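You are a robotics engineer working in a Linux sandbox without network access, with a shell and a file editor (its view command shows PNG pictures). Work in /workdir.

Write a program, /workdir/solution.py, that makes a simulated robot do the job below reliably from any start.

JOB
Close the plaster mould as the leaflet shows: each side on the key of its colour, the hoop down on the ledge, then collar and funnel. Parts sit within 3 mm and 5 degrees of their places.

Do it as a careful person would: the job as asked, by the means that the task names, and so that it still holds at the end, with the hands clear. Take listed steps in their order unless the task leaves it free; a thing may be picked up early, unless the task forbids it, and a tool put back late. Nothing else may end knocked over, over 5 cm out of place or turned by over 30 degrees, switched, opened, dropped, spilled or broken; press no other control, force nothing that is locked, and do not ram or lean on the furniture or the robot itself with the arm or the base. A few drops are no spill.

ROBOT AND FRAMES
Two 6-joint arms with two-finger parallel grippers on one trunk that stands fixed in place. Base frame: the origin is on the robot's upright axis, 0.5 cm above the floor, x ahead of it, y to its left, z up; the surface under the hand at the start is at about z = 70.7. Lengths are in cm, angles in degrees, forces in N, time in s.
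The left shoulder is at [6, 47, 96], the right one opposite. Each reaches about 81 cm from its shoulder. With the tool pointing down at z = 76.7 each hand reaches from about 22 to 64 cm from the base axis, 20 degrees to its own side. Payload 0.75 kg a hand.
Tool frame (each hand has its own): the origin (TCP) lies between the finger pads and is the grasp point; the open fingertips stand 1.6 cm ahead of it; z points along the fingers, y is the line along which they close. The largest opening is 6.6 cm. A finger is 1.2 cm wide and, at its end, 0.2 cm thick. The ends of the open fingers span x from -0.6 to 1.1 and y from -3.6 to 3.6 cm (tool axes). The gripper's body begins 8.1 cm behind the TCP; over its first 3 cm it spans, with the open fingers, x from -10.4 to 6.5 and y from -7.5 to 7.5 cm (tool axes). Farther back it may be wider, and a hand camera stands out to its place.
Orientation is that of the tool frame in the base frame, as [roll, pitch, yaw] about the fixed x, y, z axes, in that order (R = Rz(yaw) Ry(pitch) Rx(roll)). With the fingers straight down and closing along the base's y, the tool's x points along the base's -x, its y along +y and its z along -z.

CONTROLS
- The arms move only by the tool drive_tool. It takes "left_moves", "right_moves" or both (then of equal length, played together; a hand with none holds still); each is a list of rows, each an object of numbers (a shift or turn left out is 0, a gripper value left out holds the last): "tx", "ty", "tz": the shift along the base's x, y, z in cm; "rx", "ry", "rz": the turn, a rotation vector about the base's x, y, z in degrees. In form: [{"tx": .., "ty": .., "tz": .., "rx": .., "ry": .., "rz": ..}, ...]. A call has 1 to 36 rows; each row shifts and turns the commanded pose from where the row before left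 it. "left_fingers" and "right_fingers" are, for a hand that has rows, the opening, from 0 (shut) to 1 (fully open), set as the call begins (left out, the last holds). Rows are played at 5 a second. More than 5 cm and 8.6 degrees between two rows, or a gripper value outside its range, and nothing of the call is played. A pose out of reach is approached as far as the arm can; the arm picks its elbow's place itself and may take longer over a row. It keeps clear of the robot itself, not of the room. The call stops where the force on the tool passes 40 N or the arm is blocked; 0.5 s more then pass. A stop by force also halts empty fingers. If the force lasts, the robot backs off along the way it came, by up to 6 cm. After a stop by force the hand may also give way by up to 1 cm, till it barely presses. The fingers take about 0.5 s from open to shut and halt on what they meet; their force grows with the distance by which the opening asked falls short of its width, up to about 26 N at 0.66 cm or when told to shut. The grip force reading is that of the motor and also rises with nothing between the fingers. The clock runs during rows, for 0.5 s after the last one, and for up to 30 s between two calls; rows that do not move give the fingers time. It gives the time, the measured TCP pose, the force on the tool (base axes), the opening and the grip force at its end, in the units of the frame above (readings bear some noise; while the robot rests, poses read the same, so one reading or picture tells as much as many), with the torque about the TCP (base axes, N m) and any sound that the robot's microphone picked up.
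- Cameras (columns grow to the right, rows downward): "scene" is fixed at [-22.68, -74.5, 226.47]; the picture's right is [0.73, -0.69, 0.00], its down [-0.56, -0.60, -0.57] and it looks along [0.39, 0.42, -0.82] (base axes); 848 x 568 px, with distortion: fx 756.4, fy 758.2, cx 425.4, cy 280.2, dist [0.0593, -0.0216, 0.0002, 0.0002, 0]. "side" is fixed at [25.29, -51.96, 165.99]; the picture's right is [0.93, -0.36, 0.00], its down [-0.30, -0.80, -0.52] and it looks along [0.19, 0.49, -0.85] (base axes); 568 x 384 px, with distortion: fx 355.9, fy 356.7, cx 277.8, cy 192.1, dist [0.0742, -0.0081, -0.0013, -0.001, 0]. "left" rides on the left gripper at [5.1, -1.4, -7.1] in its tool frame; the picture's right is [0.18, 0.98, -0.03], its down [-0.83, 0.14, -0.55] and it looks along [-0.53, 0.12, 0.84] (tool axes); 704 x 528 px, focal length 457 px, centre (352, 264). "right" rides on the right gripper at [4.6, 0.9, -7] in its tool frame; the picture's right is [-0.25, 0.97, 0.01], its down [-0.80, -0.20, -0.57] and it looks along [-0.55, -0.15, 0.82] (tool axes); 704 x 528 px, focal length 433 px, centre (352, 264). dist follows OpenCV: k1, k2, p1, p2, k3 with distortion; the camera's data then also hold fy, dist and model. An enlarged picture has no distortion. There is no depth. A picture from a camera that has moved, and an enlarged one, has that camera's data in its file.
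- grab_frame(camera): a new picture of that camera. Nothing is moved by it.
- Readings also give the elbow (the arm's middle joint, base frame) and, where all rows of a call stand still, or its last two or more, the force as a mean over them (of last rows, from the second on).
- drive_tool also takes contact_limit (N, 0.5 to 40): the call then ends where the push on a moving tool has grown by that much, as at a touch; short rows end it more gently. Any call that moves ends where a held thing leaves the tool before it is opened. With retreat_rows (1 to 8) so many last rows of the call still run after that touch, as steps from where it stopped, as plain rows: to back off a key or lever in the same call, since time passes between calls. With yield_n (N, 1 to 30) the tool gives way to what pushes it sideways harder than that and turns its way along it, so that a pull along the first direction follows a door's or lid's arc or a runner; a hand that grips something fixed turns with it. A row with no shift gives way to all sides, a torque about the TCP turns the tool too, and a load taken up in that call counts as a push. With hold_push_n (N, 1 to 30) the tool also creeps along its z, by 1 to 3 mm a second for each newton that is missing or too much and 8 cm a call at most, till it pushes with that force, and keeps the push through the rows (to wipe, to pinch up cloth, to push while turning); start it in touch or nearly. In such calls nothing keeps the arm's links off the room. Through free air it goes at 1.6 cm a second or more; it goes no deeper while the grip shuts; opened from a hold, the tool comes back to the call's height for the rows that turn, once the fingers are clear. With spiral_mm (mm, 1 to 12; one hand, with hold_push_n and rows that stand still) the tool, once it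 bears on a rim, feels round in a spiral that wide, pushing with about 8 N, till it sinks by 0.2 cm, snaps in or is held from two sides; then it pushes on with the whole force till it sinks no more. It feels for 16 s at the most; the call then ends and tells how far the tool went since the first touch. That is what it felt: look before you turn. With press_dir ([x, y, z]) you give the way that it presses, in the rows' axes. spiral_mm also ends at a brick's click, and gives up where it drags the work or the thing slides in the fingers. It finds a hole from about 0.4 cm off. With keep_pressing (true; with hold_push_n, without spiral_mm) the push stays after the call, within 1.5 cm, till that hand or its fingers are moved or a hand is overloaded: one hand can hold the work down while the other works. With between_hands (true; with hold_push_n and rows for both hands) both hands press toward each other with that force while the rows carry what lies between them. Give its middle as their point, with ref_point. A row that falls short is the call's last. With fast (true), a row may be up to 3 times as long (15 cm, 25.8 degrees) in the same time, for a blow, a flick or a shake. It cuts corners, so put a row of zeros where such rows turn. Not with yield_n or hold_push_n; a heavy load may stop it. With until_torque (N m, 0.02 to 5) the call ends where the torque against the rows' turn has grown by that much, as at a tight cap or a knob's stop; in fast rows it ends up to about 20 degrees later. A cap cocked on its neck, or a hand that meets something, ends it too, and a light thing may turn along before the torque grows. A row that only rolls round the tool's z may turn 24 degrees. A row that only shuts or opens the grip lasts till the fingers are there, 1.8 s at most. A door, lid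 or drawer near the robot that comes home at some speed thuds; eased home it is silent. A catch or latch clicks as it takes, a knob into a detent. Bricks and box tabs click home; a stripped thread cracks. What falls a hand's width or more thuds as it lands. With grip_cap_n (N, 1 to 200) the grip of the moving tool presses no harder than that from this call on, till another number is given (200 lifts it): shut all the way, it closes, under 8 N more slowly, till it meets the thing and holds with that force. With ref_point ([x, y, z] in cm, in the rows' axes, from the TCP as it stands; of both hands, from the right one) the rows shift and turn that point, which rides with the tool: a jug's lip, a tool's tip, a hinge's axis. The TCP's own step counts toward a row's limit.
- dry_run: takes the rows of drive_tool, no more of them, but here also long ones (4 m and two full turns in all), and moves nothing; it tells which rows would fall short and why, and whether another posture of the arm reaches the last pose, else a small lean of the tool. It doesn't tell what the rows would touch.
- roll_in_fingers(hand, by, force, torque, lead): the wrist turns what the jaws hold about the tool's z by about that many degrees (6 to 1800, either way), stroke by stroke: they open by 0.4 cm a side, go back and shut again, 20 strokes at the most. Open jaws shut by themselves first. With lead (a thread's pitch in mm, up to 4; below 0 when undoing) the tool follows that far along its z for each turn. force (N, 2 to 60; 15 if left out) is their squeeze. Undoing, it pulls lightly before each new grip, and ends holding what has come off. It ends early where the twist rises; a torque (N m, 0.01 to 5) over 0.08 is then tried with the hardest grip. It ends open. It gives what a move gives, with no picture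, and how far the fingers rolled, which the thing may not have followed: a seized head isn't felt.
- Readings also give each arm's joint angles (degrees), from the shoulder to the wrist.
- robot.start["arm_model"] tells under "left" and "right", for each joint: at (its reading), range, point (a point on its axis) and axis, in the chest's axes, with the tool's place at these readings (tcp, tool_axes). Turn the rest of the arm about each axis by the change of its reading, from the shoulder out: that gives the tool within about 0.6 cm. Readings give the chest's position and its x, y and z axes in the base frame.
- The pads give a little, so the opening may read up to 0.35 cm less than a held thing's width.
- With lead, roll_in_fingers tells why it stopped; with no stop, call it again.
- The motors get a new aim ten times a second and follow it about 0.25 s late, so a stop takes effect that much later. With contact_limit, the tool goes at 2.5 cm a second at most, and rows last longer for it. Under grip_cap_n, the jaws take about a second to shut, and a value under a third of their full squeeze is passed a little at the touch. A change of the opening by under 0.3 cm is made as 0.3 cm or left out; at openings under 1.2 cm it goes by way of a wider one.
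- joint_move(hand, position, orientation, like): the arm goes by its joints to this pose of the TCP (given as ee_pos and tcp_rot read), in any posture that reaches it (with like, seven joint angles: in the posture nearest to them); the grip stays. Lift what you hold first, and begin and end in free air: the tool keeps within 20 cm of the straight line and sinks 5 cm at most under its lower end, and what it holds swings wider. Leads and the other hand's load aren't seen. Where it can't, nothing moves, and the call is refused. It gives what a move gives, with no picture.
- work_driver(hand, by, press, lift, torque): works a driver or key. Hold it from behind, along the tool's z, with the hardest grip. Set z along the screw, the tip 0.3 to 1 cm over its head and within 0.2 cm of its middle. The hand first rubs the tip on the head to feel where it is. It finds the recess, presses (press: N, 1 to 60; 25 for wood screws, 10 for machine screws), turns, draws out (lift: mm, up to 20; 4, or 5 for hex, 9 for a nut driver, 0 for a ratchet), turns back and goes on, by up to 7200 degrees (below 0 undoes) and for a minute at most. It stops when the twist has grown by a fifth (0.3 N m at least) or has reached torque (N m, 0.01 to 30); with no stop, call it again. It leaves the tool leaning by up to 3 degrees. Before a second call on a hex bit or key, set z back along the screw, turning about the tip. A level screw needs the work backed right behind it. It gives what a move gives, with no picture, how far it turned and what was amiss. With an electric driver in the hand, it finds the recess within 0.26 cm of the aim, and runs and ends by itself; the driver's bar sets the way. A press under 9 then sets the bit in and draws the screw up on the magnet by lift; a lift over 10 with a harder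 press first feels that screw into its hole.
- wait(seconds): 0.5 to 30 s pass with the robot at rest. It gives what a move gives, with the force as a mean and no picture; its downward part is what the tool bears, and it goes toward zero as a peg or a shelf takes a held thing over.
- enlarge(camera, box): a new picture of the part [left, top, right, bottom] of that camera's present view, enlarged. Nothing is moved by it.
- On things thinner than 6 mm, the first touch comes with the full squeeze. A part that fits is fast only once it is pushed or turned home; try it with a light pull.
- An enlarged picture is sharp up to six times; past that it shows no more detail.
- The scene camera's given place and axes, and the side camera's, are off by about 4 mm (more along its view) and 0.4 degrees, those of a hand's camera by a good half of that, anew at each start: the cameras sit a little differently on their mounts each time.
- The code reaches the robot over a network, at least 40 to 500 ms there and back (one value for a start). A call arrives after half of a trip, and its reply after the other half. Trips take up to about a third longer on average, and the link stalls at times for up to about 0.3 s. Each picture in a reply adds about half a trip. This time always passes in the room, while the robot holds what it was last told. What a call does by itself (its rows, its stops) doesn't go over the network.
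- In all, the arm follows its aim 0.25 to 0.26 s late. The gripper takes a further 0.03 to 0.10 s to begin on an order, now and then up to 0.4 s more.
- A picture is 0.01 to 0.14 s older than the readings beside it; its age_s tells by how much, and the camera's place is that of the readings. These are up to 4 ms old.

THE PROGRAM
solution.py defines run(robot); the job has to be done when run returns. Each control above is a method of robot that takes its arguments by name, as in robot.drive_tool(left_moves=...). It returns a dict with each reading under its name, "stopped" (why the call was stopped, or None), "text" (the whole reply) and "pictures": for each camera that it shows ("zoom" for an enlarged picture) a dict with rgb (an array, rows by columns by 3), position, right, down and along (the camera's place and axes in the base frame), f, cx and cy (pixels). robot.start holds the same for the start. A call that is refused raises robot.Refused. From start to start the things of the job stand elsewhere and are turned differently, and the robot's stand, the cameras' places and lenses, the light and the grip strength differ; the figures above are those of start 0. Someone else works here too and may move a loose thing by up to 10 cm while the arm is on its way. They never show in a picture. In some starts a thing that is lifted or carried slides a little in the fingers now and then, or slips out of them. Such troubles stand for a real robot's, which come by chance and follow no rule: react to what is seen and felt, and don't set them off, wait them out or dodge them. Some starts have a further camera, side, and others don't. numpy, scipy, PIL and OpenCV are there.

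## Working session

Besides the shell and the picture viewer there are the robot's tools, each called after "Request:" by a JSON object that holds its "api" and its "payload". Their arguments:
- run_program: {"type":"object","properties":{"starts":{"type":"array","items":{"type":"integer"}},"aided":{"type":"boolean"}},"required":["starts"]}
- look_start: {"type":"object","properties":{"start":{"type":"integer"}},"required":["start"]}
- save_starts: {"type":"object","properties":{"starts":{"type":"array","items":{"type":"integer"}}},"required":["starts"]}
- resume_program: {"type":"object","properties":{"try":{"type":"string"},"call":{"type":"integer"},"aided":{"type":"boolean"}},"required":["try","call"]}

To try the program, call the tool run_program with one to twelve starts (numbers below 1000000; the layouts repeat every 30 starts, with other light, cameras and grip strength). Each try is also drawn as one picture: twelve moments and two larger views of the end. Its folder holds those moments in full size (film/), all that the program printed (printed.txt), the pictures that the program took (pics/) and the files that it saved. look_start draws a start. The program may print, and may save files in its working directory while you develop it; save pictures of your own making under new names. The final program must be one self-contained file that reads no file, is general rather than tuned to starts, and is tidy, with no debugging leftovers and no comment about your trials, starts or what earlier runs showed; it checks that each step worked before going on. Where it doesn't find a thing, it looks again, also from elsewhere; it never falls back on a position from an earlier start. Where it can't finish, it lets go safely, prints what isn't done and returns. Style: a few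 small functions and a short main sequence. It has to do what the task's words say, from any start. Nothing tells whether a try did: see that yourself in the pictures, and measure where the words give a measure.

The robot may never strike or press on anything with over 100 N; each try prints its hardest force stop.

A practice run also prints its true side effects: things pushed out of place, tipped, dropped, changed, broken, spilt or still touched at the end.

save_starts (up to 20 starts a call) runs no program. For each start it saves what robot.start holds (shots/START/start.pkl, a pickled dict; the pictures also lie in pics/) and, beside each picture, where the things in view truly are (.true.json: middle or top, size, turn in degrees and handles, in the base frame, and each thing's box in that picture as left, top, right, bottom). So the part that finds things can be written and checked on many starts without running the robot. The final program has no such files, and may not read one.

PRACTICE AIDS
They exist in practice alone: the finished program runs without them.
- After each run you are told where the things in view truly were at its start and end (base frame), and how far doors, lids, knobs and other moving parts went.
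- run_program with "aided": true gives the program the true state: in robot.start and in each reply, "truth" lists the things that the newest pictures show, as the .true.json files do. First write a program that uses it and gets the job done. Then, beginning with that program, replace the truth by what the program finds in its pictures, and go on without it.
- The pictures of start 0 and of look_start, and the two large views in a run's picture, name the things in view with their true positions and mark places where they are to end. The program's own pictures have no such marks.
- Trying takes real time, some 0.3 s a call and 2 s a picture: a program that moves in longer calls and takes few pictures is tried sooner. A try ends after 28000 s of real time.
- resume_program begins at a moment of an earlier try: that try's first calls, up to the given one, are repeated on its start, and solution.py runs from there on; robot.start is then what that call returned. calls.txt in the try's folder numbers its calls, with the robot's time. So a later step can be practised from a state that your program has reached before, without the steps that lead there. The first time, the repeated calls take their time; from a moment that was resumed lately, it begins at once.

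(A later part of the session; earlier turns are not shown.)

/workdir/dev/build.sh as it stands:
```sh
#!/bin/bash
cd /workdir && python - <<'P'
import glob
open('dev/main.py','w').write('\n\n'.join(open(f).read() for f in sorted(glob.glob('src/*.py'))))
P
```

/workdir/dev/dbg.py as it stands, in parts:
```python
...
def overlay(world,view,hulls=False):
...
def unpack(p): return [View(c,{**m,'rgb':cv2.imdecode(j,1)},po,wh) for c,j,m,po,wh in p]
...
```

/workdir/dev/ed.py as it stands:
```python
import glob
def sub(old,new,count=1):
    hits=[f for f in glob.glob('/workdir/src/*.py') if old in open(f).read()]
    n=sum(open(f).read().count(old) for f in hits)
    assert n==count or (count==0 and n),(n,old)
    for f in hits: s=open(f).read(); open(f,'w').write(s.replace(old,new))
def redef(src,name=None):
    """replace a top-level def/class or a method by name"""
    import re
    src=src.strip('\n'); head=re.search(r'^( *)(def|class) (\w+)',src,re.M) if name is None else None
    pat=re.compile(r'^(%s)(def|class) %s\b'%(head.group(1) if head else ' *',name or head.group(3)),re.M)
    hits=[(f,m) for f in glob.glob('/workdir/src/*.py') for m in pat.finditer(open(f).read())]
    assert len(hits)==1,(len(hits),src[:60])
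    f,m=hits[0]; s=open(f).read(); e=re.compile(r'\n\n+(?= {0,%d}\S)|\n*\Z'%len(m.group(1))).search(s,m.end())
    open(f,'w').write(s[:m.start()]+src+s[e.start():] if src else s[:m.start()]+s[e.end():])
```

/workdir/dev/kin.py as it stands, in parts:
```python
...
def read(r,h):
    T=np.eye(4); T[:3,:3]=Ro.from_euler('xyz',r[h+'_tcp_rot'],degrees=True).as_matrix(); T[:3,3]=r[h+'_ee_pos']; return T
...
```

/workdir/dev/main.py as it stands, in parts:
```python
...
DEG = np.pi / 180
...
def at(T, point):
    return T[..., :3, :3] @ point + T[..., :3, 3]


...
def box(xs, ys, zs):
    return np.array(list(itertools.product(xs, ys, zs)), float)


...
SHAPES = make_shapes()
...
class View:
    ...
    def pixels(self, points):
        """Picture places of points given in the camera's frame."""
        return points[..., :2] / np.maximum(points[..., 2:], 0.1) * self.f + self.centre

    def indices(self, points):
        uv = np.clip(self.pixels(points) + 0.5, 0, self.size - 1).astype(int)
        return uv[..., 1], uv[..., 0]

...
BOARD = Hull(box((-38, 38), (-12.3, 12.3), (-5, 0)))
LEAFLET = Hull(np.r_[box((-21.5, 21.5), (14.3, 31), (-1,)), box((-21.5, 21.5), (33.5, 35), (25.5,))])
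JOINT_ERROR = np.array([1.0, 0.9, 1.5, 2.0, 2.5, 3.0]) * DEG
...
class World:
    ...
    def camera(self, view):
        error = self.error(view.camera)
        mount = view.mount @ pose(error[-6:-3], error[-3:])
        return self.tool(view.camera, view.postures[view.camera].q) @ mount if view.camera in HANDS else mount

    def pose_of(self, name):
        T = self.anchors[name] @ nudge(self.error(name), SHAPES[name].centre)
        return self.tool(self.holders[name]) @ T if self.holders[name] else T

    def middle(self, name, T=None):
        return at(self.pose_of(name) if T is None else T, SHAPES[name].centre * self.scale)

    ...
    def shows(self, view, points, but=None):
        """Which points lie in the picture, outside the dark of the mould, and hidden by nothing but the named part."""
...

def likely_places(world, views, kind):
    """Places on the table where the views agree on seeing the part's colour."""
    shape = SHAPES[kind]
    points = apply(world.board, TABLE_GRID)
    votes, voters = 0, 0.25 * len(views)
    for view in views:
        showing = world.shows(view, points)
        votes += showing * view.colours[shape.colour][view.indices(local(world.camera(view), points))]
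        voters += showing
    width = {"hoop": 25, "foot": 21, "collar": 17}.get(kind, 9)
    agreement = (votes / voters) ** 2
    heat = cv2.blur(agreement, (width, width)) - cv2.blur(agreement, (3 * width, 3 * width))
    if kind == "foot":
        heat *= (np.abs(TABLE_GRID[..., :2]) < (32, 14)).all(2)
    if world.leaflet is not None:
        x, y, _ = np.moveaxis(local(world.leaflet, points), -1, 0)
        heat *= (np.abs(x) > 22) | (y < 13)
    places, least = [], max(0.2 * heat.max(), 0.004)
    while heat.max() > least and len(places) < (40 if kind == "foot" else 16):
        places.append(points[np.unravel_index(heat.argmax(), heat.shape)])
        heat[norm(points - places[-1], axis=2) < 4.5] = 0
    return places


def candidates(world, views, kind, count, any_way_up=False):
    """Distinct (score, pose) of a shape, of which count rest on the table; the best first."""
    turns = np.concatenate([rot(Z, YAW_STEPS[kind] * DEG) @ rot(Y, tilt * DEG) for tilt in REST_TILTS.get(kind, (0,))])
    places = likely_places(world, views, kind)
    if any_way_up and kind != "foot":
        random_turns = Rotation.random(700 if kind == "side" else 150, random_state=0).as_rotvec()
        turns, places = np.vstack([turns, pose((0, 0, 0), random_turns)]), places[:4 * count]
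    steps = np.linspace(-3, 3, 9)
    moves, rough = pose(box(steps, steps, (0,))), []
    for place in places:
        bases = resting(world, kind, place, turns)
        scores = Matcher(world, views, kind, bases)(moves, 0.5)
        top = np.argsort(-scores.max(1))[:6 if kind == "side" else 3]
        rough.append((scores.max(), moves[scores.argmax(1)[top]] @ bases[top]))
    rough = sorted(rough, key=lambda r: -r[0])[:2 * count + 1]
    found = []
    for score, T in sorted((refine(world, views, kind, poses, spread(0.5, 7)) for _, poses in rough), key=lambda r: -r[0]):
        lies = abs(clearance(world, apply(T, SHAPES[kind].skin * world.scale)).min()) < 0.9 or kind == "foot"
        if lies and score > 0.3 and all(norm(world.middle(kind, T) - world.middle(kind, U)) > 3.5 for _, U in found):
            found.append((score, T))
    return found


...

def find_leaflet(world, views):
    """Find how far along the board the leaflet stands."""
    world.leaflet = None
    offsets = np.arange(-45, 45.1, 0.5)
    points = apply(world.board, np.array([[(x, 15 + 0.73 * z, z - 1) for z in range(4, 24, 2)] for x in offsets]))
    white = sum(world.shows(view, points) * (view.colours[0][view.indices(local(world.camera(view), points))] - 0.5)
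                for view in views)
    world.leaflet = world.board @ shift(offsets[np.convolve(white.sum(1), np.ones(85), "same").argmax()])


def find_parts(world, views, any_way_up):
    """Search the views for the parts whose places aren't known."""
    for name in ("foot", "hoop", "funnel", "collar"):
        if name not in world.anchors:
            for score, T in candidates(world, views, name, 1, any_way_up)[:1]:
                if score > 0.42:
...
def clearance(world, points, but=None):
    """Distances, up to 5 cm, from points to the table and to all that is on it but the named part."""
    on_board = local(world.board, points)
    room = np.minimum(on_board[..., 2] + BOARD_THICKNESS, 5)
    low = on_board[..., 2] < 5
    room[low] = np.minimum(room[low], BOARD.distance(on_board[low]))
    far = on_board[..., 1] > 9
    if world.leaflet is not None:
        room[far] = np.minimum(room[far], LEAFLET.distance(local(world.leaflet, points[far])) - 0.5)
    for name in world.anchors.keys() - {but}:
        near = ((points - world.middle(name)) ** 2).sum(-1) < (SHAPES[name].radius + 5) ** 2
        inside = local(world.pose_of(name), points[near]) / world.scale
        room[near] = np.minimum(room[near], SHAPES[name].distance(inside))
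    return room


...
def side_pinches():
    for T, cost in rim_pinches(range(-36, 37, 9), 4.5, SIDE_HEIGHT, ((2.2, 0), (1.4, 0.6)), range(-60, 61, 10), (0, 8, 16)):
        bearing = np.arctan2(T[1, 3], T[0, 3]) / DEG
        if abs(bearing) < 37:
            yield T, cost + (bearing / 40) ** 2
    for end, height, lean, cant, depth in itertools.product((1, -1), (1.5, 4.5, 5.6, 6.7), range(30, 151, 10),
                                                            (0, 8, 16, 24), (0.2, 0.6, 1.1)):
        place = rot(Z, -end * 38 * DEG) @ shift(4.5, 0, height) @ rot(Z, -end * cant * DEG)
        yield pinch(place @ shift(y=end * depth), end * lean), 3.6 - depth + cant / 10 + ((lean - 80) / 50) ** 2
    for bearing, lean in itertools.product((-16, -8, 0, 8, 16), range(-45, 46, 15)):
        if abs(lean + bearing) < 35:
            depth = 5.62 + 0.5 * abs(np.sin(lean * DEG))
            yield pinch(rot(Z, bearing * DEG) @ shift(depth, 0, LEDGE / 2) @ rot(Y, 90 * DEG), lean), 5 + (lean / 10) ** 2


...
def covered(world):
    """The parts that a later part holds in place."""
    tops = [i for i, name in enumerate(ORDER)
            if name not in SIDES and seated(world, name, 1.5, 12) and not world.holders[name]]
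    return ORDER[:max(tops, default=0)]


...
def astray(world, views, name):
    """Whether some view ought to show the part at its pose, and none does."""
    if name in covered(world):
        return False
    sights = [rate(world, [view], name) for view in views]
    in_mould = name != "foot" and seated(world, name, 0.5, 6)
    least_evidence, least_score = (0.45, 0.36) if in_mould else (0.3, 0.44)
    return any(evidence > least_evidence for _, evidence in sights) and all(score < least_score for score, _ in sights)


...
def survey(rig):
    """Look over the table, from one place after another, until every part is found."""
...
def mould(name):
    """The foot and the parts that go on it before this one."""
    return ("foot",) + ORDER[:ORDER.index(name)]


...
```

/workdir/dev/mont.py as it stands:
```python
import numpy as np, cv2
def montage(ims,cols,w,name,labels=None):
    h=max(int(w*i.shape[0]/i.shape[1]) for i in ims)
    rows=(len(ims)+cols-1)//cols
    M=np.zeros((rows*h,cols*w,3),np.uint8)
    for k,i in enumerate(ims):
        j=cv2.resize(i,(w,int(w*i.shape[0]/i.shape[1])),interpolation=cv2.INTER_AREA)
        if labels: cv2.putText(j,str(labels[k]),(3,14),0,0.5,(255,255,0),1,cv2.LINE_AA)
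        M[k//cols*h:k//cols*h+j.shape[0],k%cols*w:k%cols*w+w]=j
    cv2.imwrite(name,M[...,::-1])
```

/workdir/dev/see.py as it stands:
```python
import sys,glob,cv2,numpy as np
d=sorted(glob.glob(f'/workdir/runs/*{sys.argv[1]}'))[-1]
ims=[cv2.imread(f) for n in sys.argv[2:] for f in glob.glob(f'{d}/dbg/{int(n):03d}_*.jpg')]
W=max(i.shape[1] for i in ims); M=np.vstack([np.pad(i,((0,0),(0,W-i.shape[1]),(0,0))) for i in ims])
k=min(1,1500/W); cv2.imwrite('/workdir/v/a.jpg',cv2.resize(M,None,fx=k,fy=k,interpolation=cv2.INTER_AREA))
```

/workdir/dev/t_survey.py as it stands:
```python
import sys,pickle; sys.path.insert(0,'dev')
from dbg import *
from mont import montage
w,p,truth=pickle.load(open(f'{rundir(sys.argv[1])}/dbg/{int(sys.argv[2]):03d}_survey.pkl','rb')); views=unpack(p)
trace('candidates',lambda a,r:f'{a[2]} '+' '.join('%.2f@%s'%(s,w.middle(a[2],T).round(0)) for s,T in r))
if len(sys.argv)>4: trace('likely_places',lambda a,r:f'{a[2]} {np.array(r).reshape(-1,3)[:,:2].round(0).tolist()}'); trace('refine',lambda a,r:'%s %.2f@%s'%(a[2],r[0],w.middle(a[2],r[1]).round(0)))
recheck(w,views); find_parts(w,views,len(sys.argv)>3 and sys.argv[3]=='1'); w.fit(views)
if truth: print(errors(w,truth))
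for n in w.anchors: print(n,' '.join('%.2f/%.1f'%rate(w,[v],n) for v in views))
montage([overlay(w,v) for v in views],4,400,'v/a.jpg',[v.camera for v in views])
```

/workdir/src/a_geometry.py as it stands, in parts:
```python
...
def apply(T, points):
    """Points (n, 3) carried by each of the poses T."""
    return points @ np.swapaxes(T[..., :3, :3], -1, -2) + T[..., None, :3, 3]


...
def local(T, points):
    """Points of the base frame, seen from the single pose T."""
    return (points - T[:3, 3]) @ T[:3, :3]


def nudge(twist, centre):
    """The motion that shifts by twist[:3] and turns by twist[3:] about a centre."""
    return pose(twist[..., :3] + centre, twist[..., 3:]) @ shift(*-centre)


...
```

View /workdir/v/a.jpg

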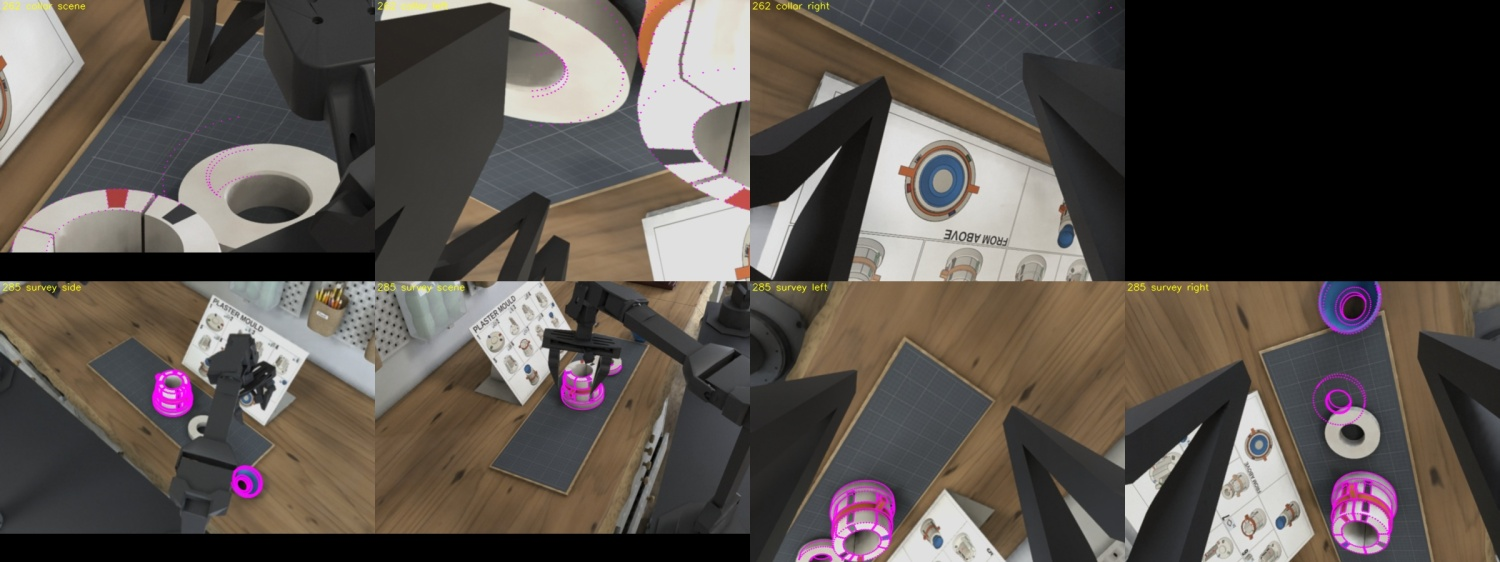

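```bash
cd /workdir && export OMP_NUM_THREADS=1 OPENBLAS_NUM_THREADS=1; sed -n 8,22p runs/020_start49/log.txt | cut -c1-170; python dev/t_survey.py 020_start49 57 0 v; cp v/a.jpg v/b.jpg; python dev/see.py 020_start49 28 33 73
```

```text
[28 46s] PLAN red right seat 0.4 L50 C0 b-18 z5.9 w2.21 cam+
[29 50s] STOPPED drive_tool stopped in row 5 (right hand): the held thing left the tool; the commanded pose is now the measured one
[29 50s] SETBACK follow the right arm didn't get there: stopped in row 5 (right hand): the held thing left the tool; the commanded pose is now the measured one
[33 52s]  look red scrile 0.07/1.7 chg (-0.96 0.51 -0.88|-10.6 -2.9 8.1)  red:20.10/-80/0
[33 52s] SETBACK look the red part isn't where it was expected
[57 84s] recheck missing ['red']
[67 106s] recheck missing ['red']
[67 106s] survey  red:49.69/23/0 blue:0.07/-1/0 gree:0.07/0/0 blac:0.06/0/0 hoop:0.11/0/0 coll:0.10/0/0 funn:0.14/0/0 foot:0.27/0/0
[67 106s] PLAN red right air 24.9 L140 C0 b35 z1.5 w3.16 cam-
[73 148s]  look red lescri 0.32/2.9 chg (-3.91 1.41 3.19|11.2 19.8 31.6)  red:46.50/26/0
[73 148s] SETBACK look the red part isn't where it was expected
[96 180s] recheck missing ['red']
[106 202s] recheck missing ['red']
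[106 202s] survey  red:50.48/-21/0 blue:0.05/-1/0 gree:0.08/0/0 blac:0.07/0/0 hoop:0.13/0/0 coll:0.11/0/0 funn:0.13/0/0 foot:0.33/0/0
[106 202s] SETBACK plan no grip brings the red part to its place
refine foot 0.77@[59.  4. 74.]
refine hoop 0.76@[54. 38. 73.]
refine funnel 0.69@[ 54. -31.  75.]
refine collar 0.79@[ 64. -18.  73.]
refine black 0.77@[50. 19. 76.]
refine green 0.73@[ 52. -18.  76.]
refine blue 0.60@[41.  1. 73.]
likely_places side [[75.0, -20.0], [73.0, -15.0], [71.0, 16.0], [72.0, 5.0], [85.0, -20.0], [72.0, -5.0], [41.0, -7.0], [71.0, 11.0], [72.0, -1.0], [81.0, -22.0], [48.0, 18.0], [72.0, -10.0], [90.0, -21.0], [36.0, -7.0], [41.0, -11.0], [53.0, 18.0]]
refine side 0.44@[ 84. -19.  94.]
refine side 0.39@[ 75. -19.  82.]
refine side 0.42@[ 79. -21.  89.]
candidates side 0.39@[ 75. -19.  82.]
 red:MISSING blue:0.08/-1/0 gree:0.09/0/0 blac:0.06/0/0 hoop:0.06/0/1 coll:0.10/0/0 funn:0.17/0/0 foot:0.29/0/0
foot 0.77/1.0 0.76/1.0 0.78/1.0 0.00/0.0 0.76/1.0 0.76/1.0 0.78/1.0 0.00/0.0
hoop 0.76/1.0 0.80/0.9 0.79/0.8 0.66/1.0 0.78/1.0 0.00/0.0 0.83/1.0 0.65/1.0
funnel 0.78/1.0 0.73/0.9 0.00/0.0 0.62/1.0 0.79/1.0 0.71/1.0 0.00/0.0 0.61/1.0
collar 0.77/1.0 0.81/1.0 0.69/1.0 0.80/1.0 0.77/1.0 0.83/1.0 0.00/0.0 0.80/1.0
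black 0.82/1.0 0.77/1.0 0.79/1.0 0.61/1.0 0.83/1.0 0.81/1.0 0.83/1.0 0.64/1.0
green 0.84/1.0 0.84/1.0 0.63/0.8 0.54/1.0 0.85/1.0 0.83/1.0 0.00/0.0 0.56/1.0
blue 0.29/0.2 0.65/0.4 0.69/0.9 0.00/0.0 0.62/0.5 0.00/0.0 0.73/0.6 0.00/0.0
```

View /workdir/v/a.jpg

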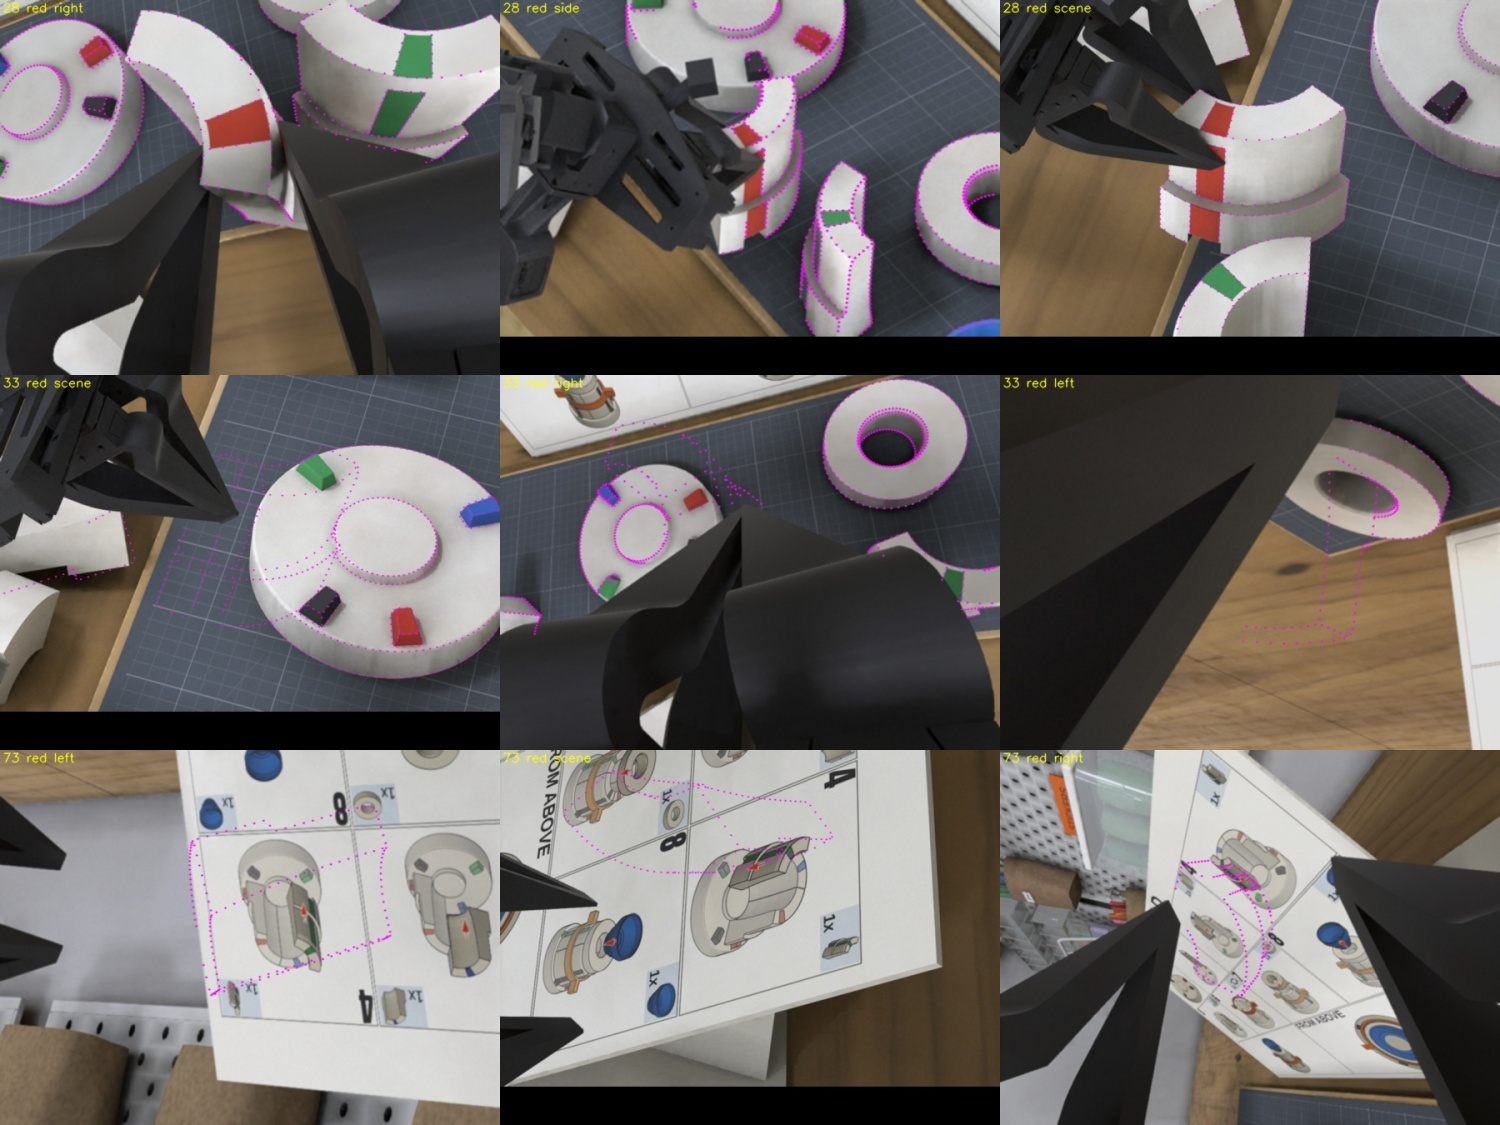

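View /workdir/v/b.jpg

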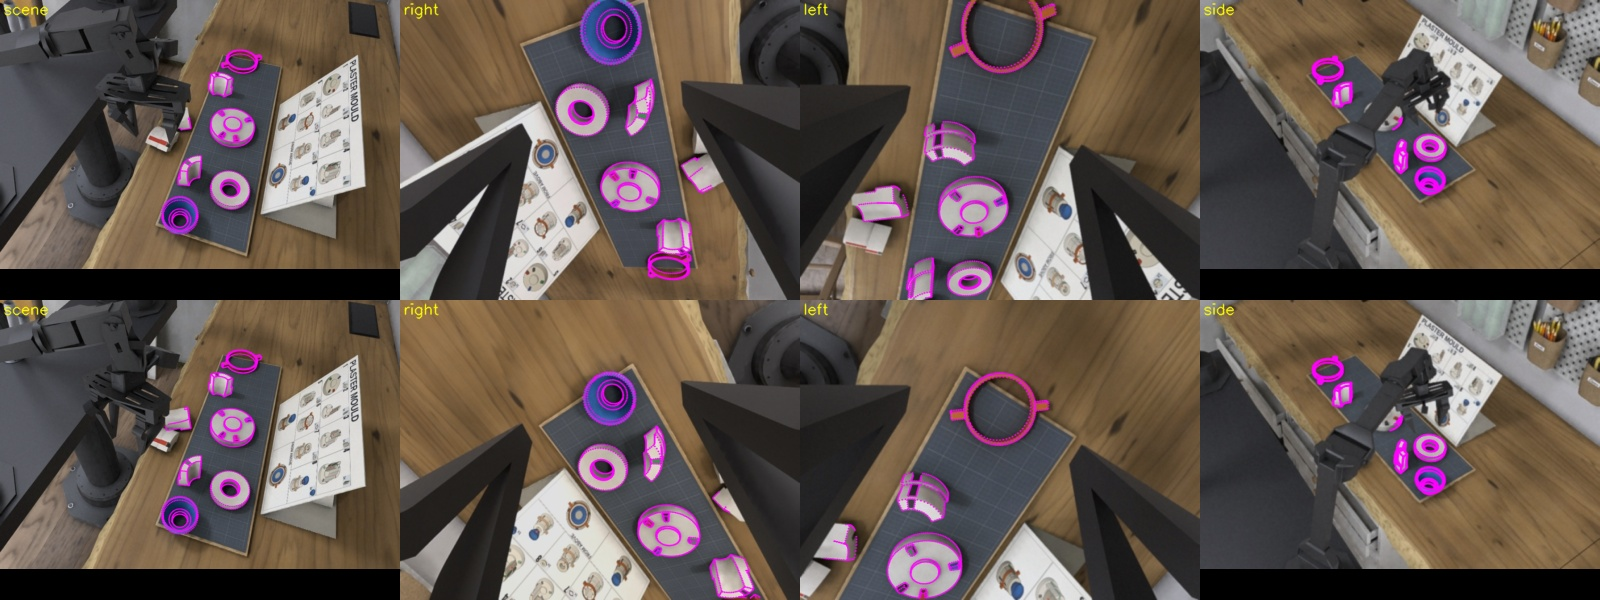

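```bash
cd /workdir && grep -B4 "STOPPED" runs/020_start56/log.txt | cut -c1-140; grep -A8 "339 524s] PLAN" runs/020_start56/log.txt | cut -c1-170;  grep -B5 "SETBACK" runs/020_start65/log.txt runs/020_start121/log.txt -h | cut -c1-160; grep -A7 "125 195s] PLAN" runs/020_start65/log.txt | cut -c1-160
```

```text
[217 340s]  look hoop scsile 0.86/2.1 chg (0.00 -0.00 -0.00|-0.0 -0.0 -0.0)  hoop:0.11/0/-0
[219 345s]  grip 1.23 33.1
[223 347s]  look hoop scsile 0.81/1.6 chg (0.09 -0.07 -0.04|-0.1 -0.1 0.8)  hoop:0.12/0/-0
[223 347s] PLAN hoop left table 5.6 L20 C0 b-180 z0.5 w1.43 cam-
[224 352s] STOPPED drive_tool stopped in row 8 (left hand): the held thing left the tool; the commanded pose is now the measured one
--
[262 406s]  look hoop scsile 0.83/2.1 chg (0.00 0.00 -0.00|-0.0 -0.0 0.0)  hoop:0.05/0/-0
[265 414s]  grip 1.23 33.2
[269 416s]  look hoop scsile 0.84/1.9 chg (-0.01 0.11 0.04|0.1 0.2 -0.1)  hoop:0.05/-0/-0
[269 416s] PLAN hoop left table 5.8 L20 C0 b-180 z0.4 w1.43 cam+
[270 420s] STOPPED drive_tool stopped in row 6 (left hand): the held thing left the tool; the commanded pose is now the measured one
--
[298 456s] PLAN hoop right seat 0.7 L40 C0 b180 z0.6 w1.29 cam+
[304 474s]  look hoop lescri 0.87/2.5 chg (-0.01 0.02 -0.02|-0.0 -0.0 0.0)  hoop:0.08/0/0
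[308 478s]  look hoop lescri 0.89/2.4 chg (-0.00 0.00 0.00|0.0 0.0 -0.0)  hoop:0.08/0/0
[310 484s]  grip 1.23 32.9
[311 486s] STOPPED drive_tool stopped in row 6 (right hand): the held thing left the tool; the commanded pose is now the measured one
[339 524s] PLAN hoop right seat 0.7 L40 C0 b180 z0.6 w1.29 cam-
[345 542s]  look hoop lerisc 0.89/2.8 chg (-0.02 0.02 -0.02|0.0 0.0 0.1)  hoop:0.10/0/-0
[349 547s]  look hoop lerisc 0.87/2.5 chg (-0.00 0.00 -0.00|-0.0 0.0 -0.0)  hoop:0.09/0/-0
[352 555s]  grip 1.23 32.8
[356 556s]  look hoop lerisc 0.87/2.0 chg (-0.03 -0.07 0.02|0.1 0.1 0.5)  hoop:0.11/-0/0
[356 556s] PLAN hoop right seat 0.0 L40 C0 b180 z0.2 w1.43 cam-
[360 564s]  look hoop lescri 0.78/2.0 chg (-0.08 0.10 -0.14|-0.1 0.2 0.2) seat (-0.59 -0.09 6.00|-0.3 1.3 -0.0)  hoop:0.07/0/0
[366 572s]  look hoop lescri 0.79/1.9 chg (-0.01 -0.10 -0.29|-0.1 2.4 -0.4) seat (-0.06 -0.12 4.76|-0.4 2.7 0.0)  hoop:0.14/-0/0
[374 582s]  look hoop lescri 0.75/1.9 chg (-0.03 0.04 -0.15|-0.0 0.2 -0.1) seat (-0.03 0.07 5.02|0.2 0.2 0.0)  hoop:0.06/0/-0
[54 79s]  look red lerisi 0.74/2.0 chg (0.04 0.01 0.04|-0.3 -0.7 0.2) seat (0.02 0.12 0.01|-0.1 -0.8 0.2)  red:3.31/-0/1
[54 79s] PLAN blue right air 13.0 L90 C90 b-16 z1.8 w3.56 cam-
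[59 98s]  look blue risile 0.82/2.4 chg (-0.01 0.00 -0.01|0.0 -0.1 0.0)  blue:0.13/0/0
[63 101s]  look blue sirile 0.81/2.4 chg (-0.00 0.00 -0.00|-0.0 -0.0 -0.0)  blue:0.12/0/0
[65 106s]  grip 0.0 23.6
[65 106s] SETBACK close_mould the fingers didn't close on the blue part
--
[89 132s] survey  red:0.07/0/0 blue:0.09/0/0 gree:0.16/0/-0 blac:0.15/0/-1 hoop:0.13/0/0 coll:0.22/0/0 funn:0.21/0/0 foot:0.90/0/-0
[89 132s] PLAN blue right air 13.0 L90 C90 b-8 z1.8 w3.56 cam+
[95 159s]  look blue sileri 0.84/2.5 chg (-0.02 0.02 0.00|-0.1 -0.1 0.1)  blue:0.11/1/0
[99 162s]  look blue sileri 0.83/2.3 chg (-0.00 0.00 -0.00|0.0 -0.0 -0.0)  blue:0.11/1/0
[101 167s]  grip 0.0 24.9
[101 167s] SETBACK close_mould the fingers didn't close on the blue part
--
[315 414s]  look collar scleri 0.67/1.5 chg (-0.00 -0.00 -0.01|-0.0 -0.0 -0.0) seat (-0.11 -0.10 0.03|-0.2 0.0 -0.0)  coll:0.03/0/0
[320 419s]  look collar scleri 0.71/2.4 chg (0.00 0.00 -0.01|-0.0 -0.1 -0.2) seat (-0.11 -0.09 0.02|-0.2 -0.1 -0.0)  coll:0.03/0/0
[320 419s] PLAN funnel right seat 0.3 L20 C0 b-168 z4.8 w0.38 cam-
[325 426s]  look funnel siscri 0.78/2.9 chg (-0.00 0.01 -0.00|-0.0 -0.0 0.0)  funn:0.13/0/0
[329 429s]  look funnel scsiri 0.34/2.3 chg (-1.03 7.93 -0.77|-20.2 -9.6 15.2)  funn:1.20/22/0
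[329 429s] SETBACK look the funnel part isn't where it was expected
[125 195s] PLAN blue right air 13.8 L90 C90 b0 z1.8 w3.56 cam-
[131 219s]  look blue risile 0.80/2.2 chg (0.03 0.08 0.01|-0.3 -0.2 0.1)  blue:0.07/1/0
[135 222s]  look blue sileri 0.80/2.1 chg (-0.00 -0.00 -0.00|-0.0 0.0 0.0)  blue:0.07/1/0
[137 226s]  grip 3.5 31.3
[141 228s]  look blue sirile 0.75/1.4 chg (-0.02 0.15 -0.14|-0.1 -0.3 -0.0)  blue:2.72/1/0
[141 228s] PLAN blue right air 8.2 L90 C90 b-0 z1.8 w3.70 cam+
[145 234s]  look blue sirisc 0.82/2.3 chg (-0.18 -0.09 0.24|0.3 0.4 0.0)  blue:0.16/-0/0
[145 234s] PLAN blue left seat 1.2 L30 C0 b23 z6.3 w2.24 cam-
```

```bash
cd /workdir && grep -E "^(60|64|96|100|132|136) " runs/020_start65/moves.txt | cut -c1-150; python - <<'P'
import sys,pickle,glob; sys.path.insert(0,'dev')
from dbg import *
# final approach misses before each grip
import re
for d in sorted(glob.glob('runs/020*')):
    g=[int(m) for m in re.findall(r'\[(\d+) \d+s\]  grip',open(d+'/log.txt').read())]
    L={int(l.split()[0]):re.findall(r'\[([^\]]*)\]',l)[2].split() for l in open(d+'/moves.txt')}
    print(d[-3:],[L[n-1][2] for n in g])
P
```

```text
60 r [ 49.  40.  85.  16.  44. -59.] miss [ 0.1  -0.11  0.24 -0.02 -0.12 -0.54] [-0.12 -0.01 -0.01] (1.2, False) {} [-3.7, -5.0, 1.7]
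64 r [ 49.  44.  83.  17.  42. -59.] miss [ 0.06  0.09 -0.11 -0.35  0.47 -0.15] [-0.1  -0.09 -0.07] (1.2, False) {} [-3.8, -5.2, 3.0]
96 r [ 51.  43.  77.   7.  54. 131.] miss [ 0.01 -0.22  0.    0.28 -0.17 -0.08] [0.02 0.15 0.22] (1.2, False) {} [-4.2, -5.3, 1.5]
100 r [ 51.  47.  75.   7.  51. 131.] miss [-0.11  0.16 -0.2   0.31  0.25 -0.14] [ 0.   -0.02 -0.06] (1.2, False) {} [-4.4, -6.0, 0.7]
132 r [ 55.  51.  61.  -1.  67. -42.] miss [0.08 0.1  0.03 0.3  0.05 0.06] [-0.18  0.05 -0.12] (1.2, False) {} [0.8, 0.8, 2.5]
136 r [ 55.  54.  61.  -1.  64. -42.] miss [ 0.07 -0.14  0.12 -0.19 -0.21  0.04] [0.03 0.04 0.08] (1.2, False) {} [-5.2, -5.5, 1.9]
121 ['0.08', '0.02', '0.12', '0.18', '0.01', '-0.02', '-0.13', '-0.04', '0.05', '0.14']
t49 ['-0.16']
t50 ['0.03', '-0.07', '-0.03', '0.01', '-0.21', '0.05', '-0.02']
t55 ['0.01', '0.01', '-0.08', '0.12', '0.05', '-0.07', '-0.02', '0.01', '-0.09']
t56 ['0.04', '0.01', '-0.1', '0.02', '0.15', '-0.24', '0.07', '0.14', '-0.02', '0.25', '-0.07', '0.02']
t59 ['-0.02', '0.3', '-0.01', '-0.04', '-0.05', '-0.1', '0.01', '0.04', '-0.01', '-0.03']
t65 ['-0.1', '-0.07', '-0.06', '0.08', '-0.13', '-0.03', '0.03', '0.02', '-0.12', '0.12', '0.04']
t67 ['0.', '-0.17', '0.09', '0.05', '-0.02', '0.02', '0.06', '-0.02', '0.05', '-0.', '-0.01']
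```

```bash
cd /workdir && export OMP_NUM_THREADS=1 OPENBLAS_NUM_THREADS=1; python - <<'P'
import sys; sys.path.insert(0,'dev')
from ed import *
sub("depth = 5.62 + 0.5","depth = 5.27 + 0.5")
redef('''
def find_leaflet(world, views):
    """Find where the leaflet stands behind the board: white within its outline, and not just outside it."""
    x, z, _ = box((-22.5, -20.5, -12, -4, 4, 12, 20.5, 22.5), (-0.9, 0.8, 6, 12, 18, 24), (0,)).T
    face, sign = np.c_[x, 15 + 0.73 * z, z - 1], np.where((np.abs(x) < 21.5) & (z > 0), 1, -1)
    world.leaflet, T = None, world.board
    for reach, counts in (((36, 0, 0), (49, 1, 1)), ((2, 4, 9), (5, 9, 7)), ((0.7, 0.7, 2), (5, 5, 5))):
        steps = box(*(np.linspace(-r, r, n) for r, n in zip(reach, counts)))
        poses = T @ nudge(np.c_[steps[:, :2], 0 * steps, steps[:, 2] * DEG], face.mean(0))
        points = apply(poses, face)
        white = sum(world.shows(view, points) * (view.colours[0][view.indices(local(world.camera(view), points))] - 0.5)
                    for view in views)
        T = poses[(white @ sign).argmax()]
    world.leaflet = T
''')
P
dev/build.sh; cat > dev/t_leaf.py <<'P'
import sys,pickle,glob,time; sys.path.insert(0,'dev')
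from dbg import *
from mont import montage
ims=[]
for d in sorted(glob.glob('runs/020*'))+sorted(glob.glob('runs/016*')):
    f=sorted(glob.glob(d+'/dbg/*survey.pkl'))
    if not f: continue
    w,p,truth=pickle.load(open(f[0],'rb')); views=unpack(p); t=time.time(); find_leaflet(w,views)
    L=truth.get('leaflet'); M_=inv(w.board)@w.leaflet
    print(d[-3:],'%.1fs'%(time.time()-t),at(M_,np.array([0,24.3,12.2])),np.degrees(np.arctan2(M_[1,0],M_[0,0])).round(),L and (local(w.board,np.array(L['centre'])+w.middle('foot')-truth['mould foot']['centre']),L['yaw']-truth['mould foot']['yaw'],L['size']))
    for v in views[-4:]:
      if v.camera in('scene','left'):
        im=overlay(w,v); P=v.pixels(local(w.camera(v),apply(w.leaflet,np.array([(-21.5,15,-1),(21.5,15,-1),(21.5,34.3,25.5),(-21.5,34.3,25.5)]))))
        cv2.polylines(im,[P.astype(np.int32)],True,(255,0,0),2); ims.append(im)
montage(ims[:16],4,380,'v/a.jpg',['']*16)
P
python dev/t_leaf.py
```

```text
121 0.4s [ 9.46 25.3  12.2 ] 1.0 None
t49 0.2s [ 5.04 23.3  12.2 ] -1.0 None
t50 0.3s [ 8.65 25.3  12.2 ] 0.0 (array([ 8.98, 25.99, 12.22]), -1.0, [42.0, 19.3, 26.5])
t55 0.2s [11.7 23.3 12.2] 0.0 None
t56 0.2s [ 0.26 24.97 12.2 ] 3.0 None
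t59 0.2s [-1.48 24.95 12.2 ] -1.0 None
t65 0.1s [-0.77 26.08 12.2 ] -9.0 None
t67 0.3s [-7.33 26.33 12.2 ] 5.0 (array([-7.83, 26.52, 12.23]), 6.0, [42.0, 19.3, 26.5])
t39 0.3s [ 0.5  25.65 12.2 ] -0.0 None
t40 0.3s [-5.19 25.28 12.2 ] -9.0 (array([-4.21, 25.73, 12.2 ]), -7.0, [42.0, 19.3, 26.5])
t42 0.3s [ 8.15 25.98 12.2 ] 7.0 None
t43 0.3s [-2.89 23.95 12.2 ] 1.0 (array([-1.64, 24.25, 12.18]), -1.0, [42.0, 19.3, 26.5])
t48 0.3s [ 4.65 22.3  12.2 ] -0.0 None
t53 0.4s [-4.41 23.95 12.2 ] -3.0 None
```

View /workdir/v/a.jpg

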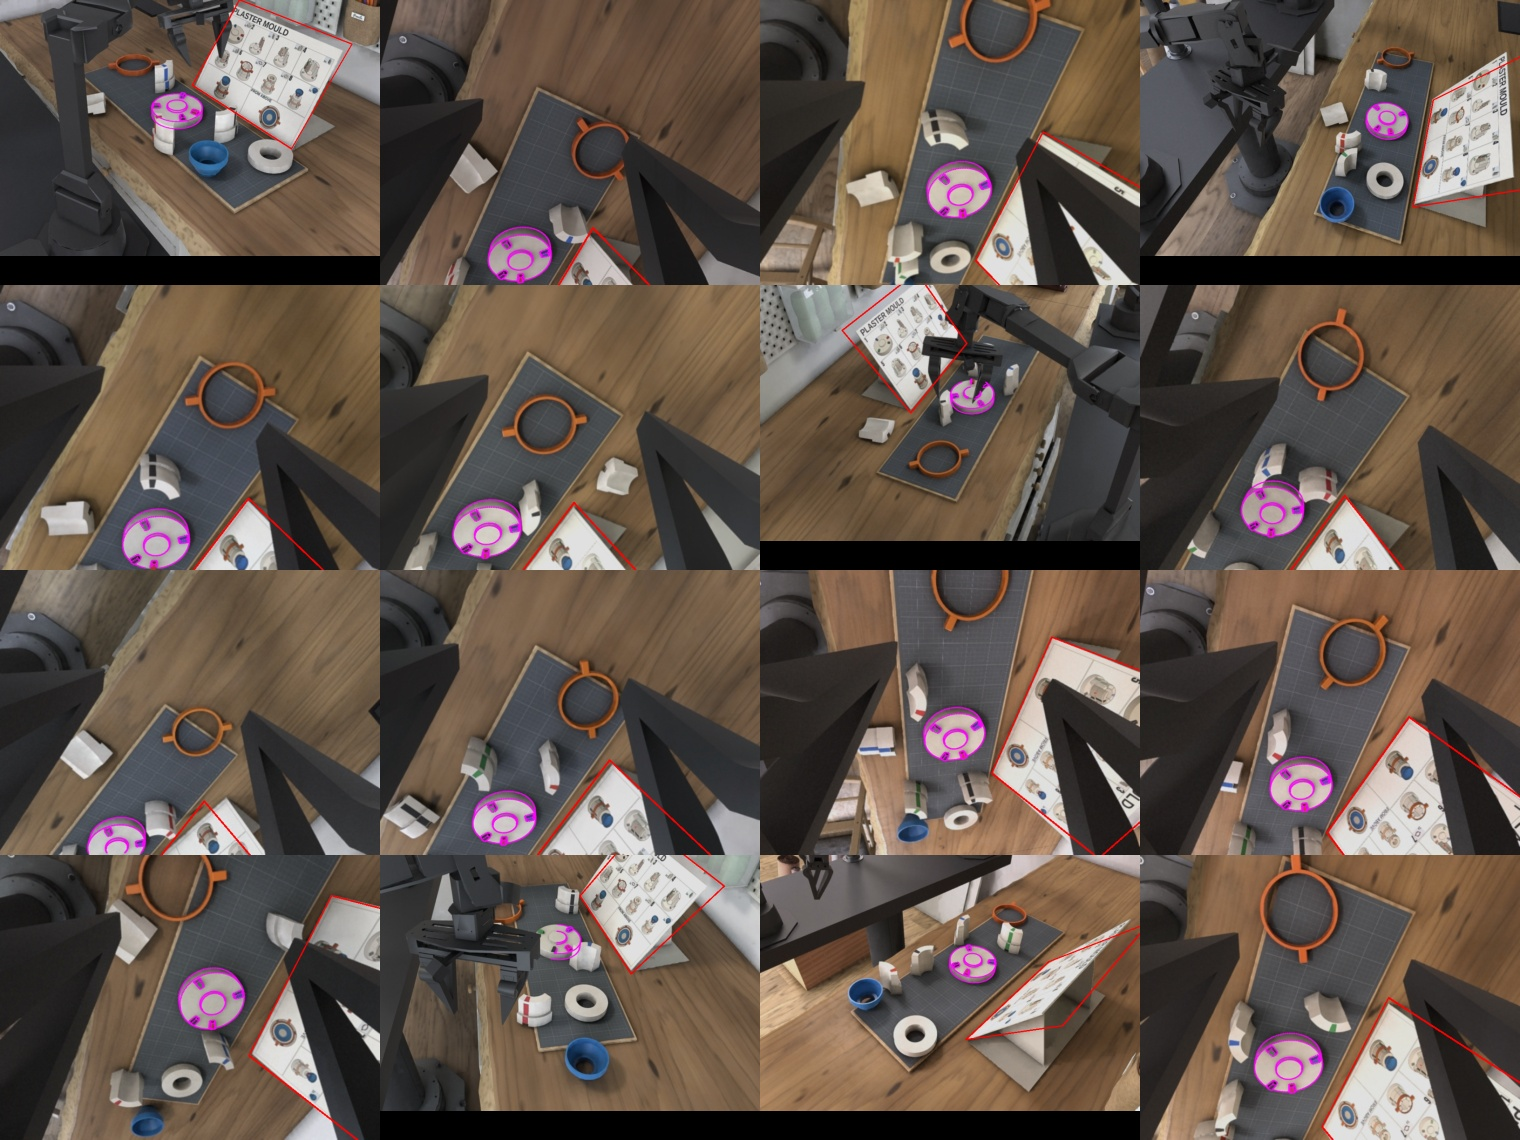

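```bash
cd /workdir && export OMP_NUM_THREADS=1 OPENBLAS_NUM_THREADS=1; python - <<'P'
import sys,pickle,glob,time; sys.path.insert(0,'dev')
from dbg import *
from scipy.optimize import minimize
for d in sorted(glob.glob('runs/020*')):
    f=sorted(glob.glob(d+'/dbg/*survey.pkl'))
    w,p,truth=pickle.load(open(f[0],'rb')); views=unpack(p); find_leaflet(w,views); T=w.leaflet; w.leaflet=None
    rng=np.random.default_rng(0)
    x=np.r_[rng.uniform(19,23,300)*rng.choice([-1,1],300),rng.uniform(-20,20,200)]; z=np.r_[rng.uniform(1,25,300),rng.uniform(-1.5,2,100),rng.uniform(24.5,28,100)]
    sign=np.where((abs(x)<21)&(z>.3)&(z<26.3),1,-1)
    def pts(p): return apply(T@nudge(np.array([p[0],p[1],0,0,0,p[2]*DEG]),np.array([0,20,0])),np.c_[x,15+p[3]/10*z,z-1])
    sh=[w.shows(v,pts([0,0,0,6])) for v in views]
    def cost(p): P=pts(p); return -sum((s*(v.colours[0][v.indices(local(w.camera(v),P))]-.5))@sign for v,s in zip(views,sh))
    r=minimize(cost,[0,0,0,6],method='Nelder-Mead',options=dict(initial_simplex=np.array([0,0,0,6])+np.r_[np.zeros((1,4)),-np.eye(4)])); print(d[-3:],r.x,r.fun.round())
P
```

```text
121 [ 1.15 -0.95 -0.22  5.68] -602.0
t49 [-0.43 -0.55  1.05  5.94] -537.0
t50 [ 0.33  0.06 -0.63  5.65] -620.0
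t55 [-0.24  0.43 -0.32  5.8 ] -640.0
t56 [-0.56  0.03 -1.11  6.79] -237.0
t59 [-0.04  0.53 -0.69  5.67] -529.0
t65 [-0.47 -0.19 -0.51  5.8 ] -311.0
t67 [-0.62 -0.3   0.57  5.79] -668.0
```

```bash
cd /workdir && export OMP_NUM_THREADS=1 OPENBLAS_NUM_THREADS=1; python - <<'P'
import sys; sys.path.insert(0,'dev')
from ed import *
sub("box((-21.5, 21.5), (14.3, 31), (-1,)), box((-21.5, 21.5), (33.5, 35), (25.5,))","box((-21.5, 21.5), (14.5, 34), (-1,)), box((-21.5, 21.5), (29.7, 31), (25.7,))")
sub("box((-22.5, -20.5, -12, -4, 4, 12, 20.5, 22.5), (-0.9, 0.8, 6, 12, 18, 24), (0,)).T","box((-22, -20.2, -12, -4, 4, 12, 20.2, 22), (-0.6, 0.9, 6, 12, 18, 25.3, 27.3), (0,)).T")
sub("np.c_[x, 15 + 0.73 * z, z - 1], np.where((np.abs(x) < 21.5) & (z > 0), 1, -1)","np.c_[x, 15 + 0.577 * z, z - 1], np.where((np.abs(x) < 21) & (0 < z) & (z < 26), 1, -1)")
sub("    far = on_board[..., 1] > 9\n","    far = on_board[..., 1] > 7\n")
sub("heat *= (np.abs(x) > 22) | (y < 13)","heat *= (np.abs(x) > 23) | (y < 13)")
sub('''def likely_places(''','''def rests(world, kind, T):
    """Whether a part at that pose lies on the table, the board or the mould."""
    x, y, z = local(world.board, world.middle(kind, T))
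    gap = clearance(world, apply(T, SHAPES[kind].skin * world.scale), kind).min()
    return kind == "foot" or abs(gap) < 0.9 and (z < 8 or np.hypot(x, y) < 9)


def likely_places(''')
sub('''        lies = abs(clearance(world, apply(T, SHAPES[kind].skin * world.scale)).min()) < 0.9 or kind == "foot"
        if lies and score > 0.3 and all(norm(world.middle(kind, T) - world.middle(kind, U)) > 3.5 for _, U in found):
''','''        apart = all(norm(world.middle(kind, T) - world.middle(kind, U)) > 3.5 for _, U in found)
        if score > 0.3 and apart and rests(world, kind, T):
''')
sub("[:2 * count + 1]","[:count + 5]")
sub('''    steps = np.linspace(-3, 3, 9)
''','''        places += list(apply(world.board, box((-4, 0, 4), (-4, 0, 4), (0,))[::2]))
    steps = np.linspace(-3, 3, 9)
''')
sub('''    if name in covered(world):
        return False
    sights''','''    if name in covered(world):
        return False
    if not world.holders[name] and not rests(world, name, world.pose_of(name)):
        return True
    sights''')
sub('"""Whether some view ought to show the part at its pose, and none does."""','"""Whether the part can\'t lie at its pose, or some view ought to show it there and none does."""')
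P
dev/build.sh; sed -i 's/^recheck(w,views)/find_leaflet(w,views); recheck(w,views)/' dev/t_survey.py;  python dev/t_survey.py 020_start49 57 0 v | head -18 | tail -11;  python dev/t_survey.py 020_start50 285 0 | head -2
```

```text
likely_places side [[41.0, -7.0], [48.0, 18.0], [36.0, -7.0], [41.0, -11.0], [53.0, 18.0], [55.0, -3.0], [50.0, -20.0], [59.0, -3.0], [70.0, -10.0], [71.0, -15.0], [64.0, -18.0], [54.0, 9.0], [70.0, -3.0], [71.0, -20.0]]
refine side 0.57@[39. -8. 73.]
refine side 0.57@[39. -8. 73.]
refine side 0.58@[39. -8. 73.]
refine side 0.29@[56.  2. 75.]
refine side 0.33@[74. -6. 78.]
refine side 0.34@[ 74. -18.  79.]
candidates side 0.58@[39. -8. 73.]
 red:0.11/-0/0 blue:0.08/-1/0 gree:0.09/0/0 blac:0.06/0/0 hoop:0.07/0/1 coll:0.10/0/0 funn:0.17/0/0 foot:0.29/0/0
foot 0.77/1.0 0.76/1.0 0.78/1.0 0.00/0.0 0.76/1.0 0.76/1.0 0.77/1.0 0.00/0.0
hoop 0.75/1.0 0.80/0.9 0.79/0.8 0.66/1.0 0.78/1.0 0.00/0.0 0.84/1.0 0.66/1.0
candidates collar 0.74@[ 47. -19.  73.]
 red:0.04/0/0 blue:0.03/0/-1 gree:0.08/0/-0 blac:0.14/0/-0 hoop:0.10/0/-0 coll:0.13/0/0 funn:0.19/-0/0 foot:0.30/0/-0
```

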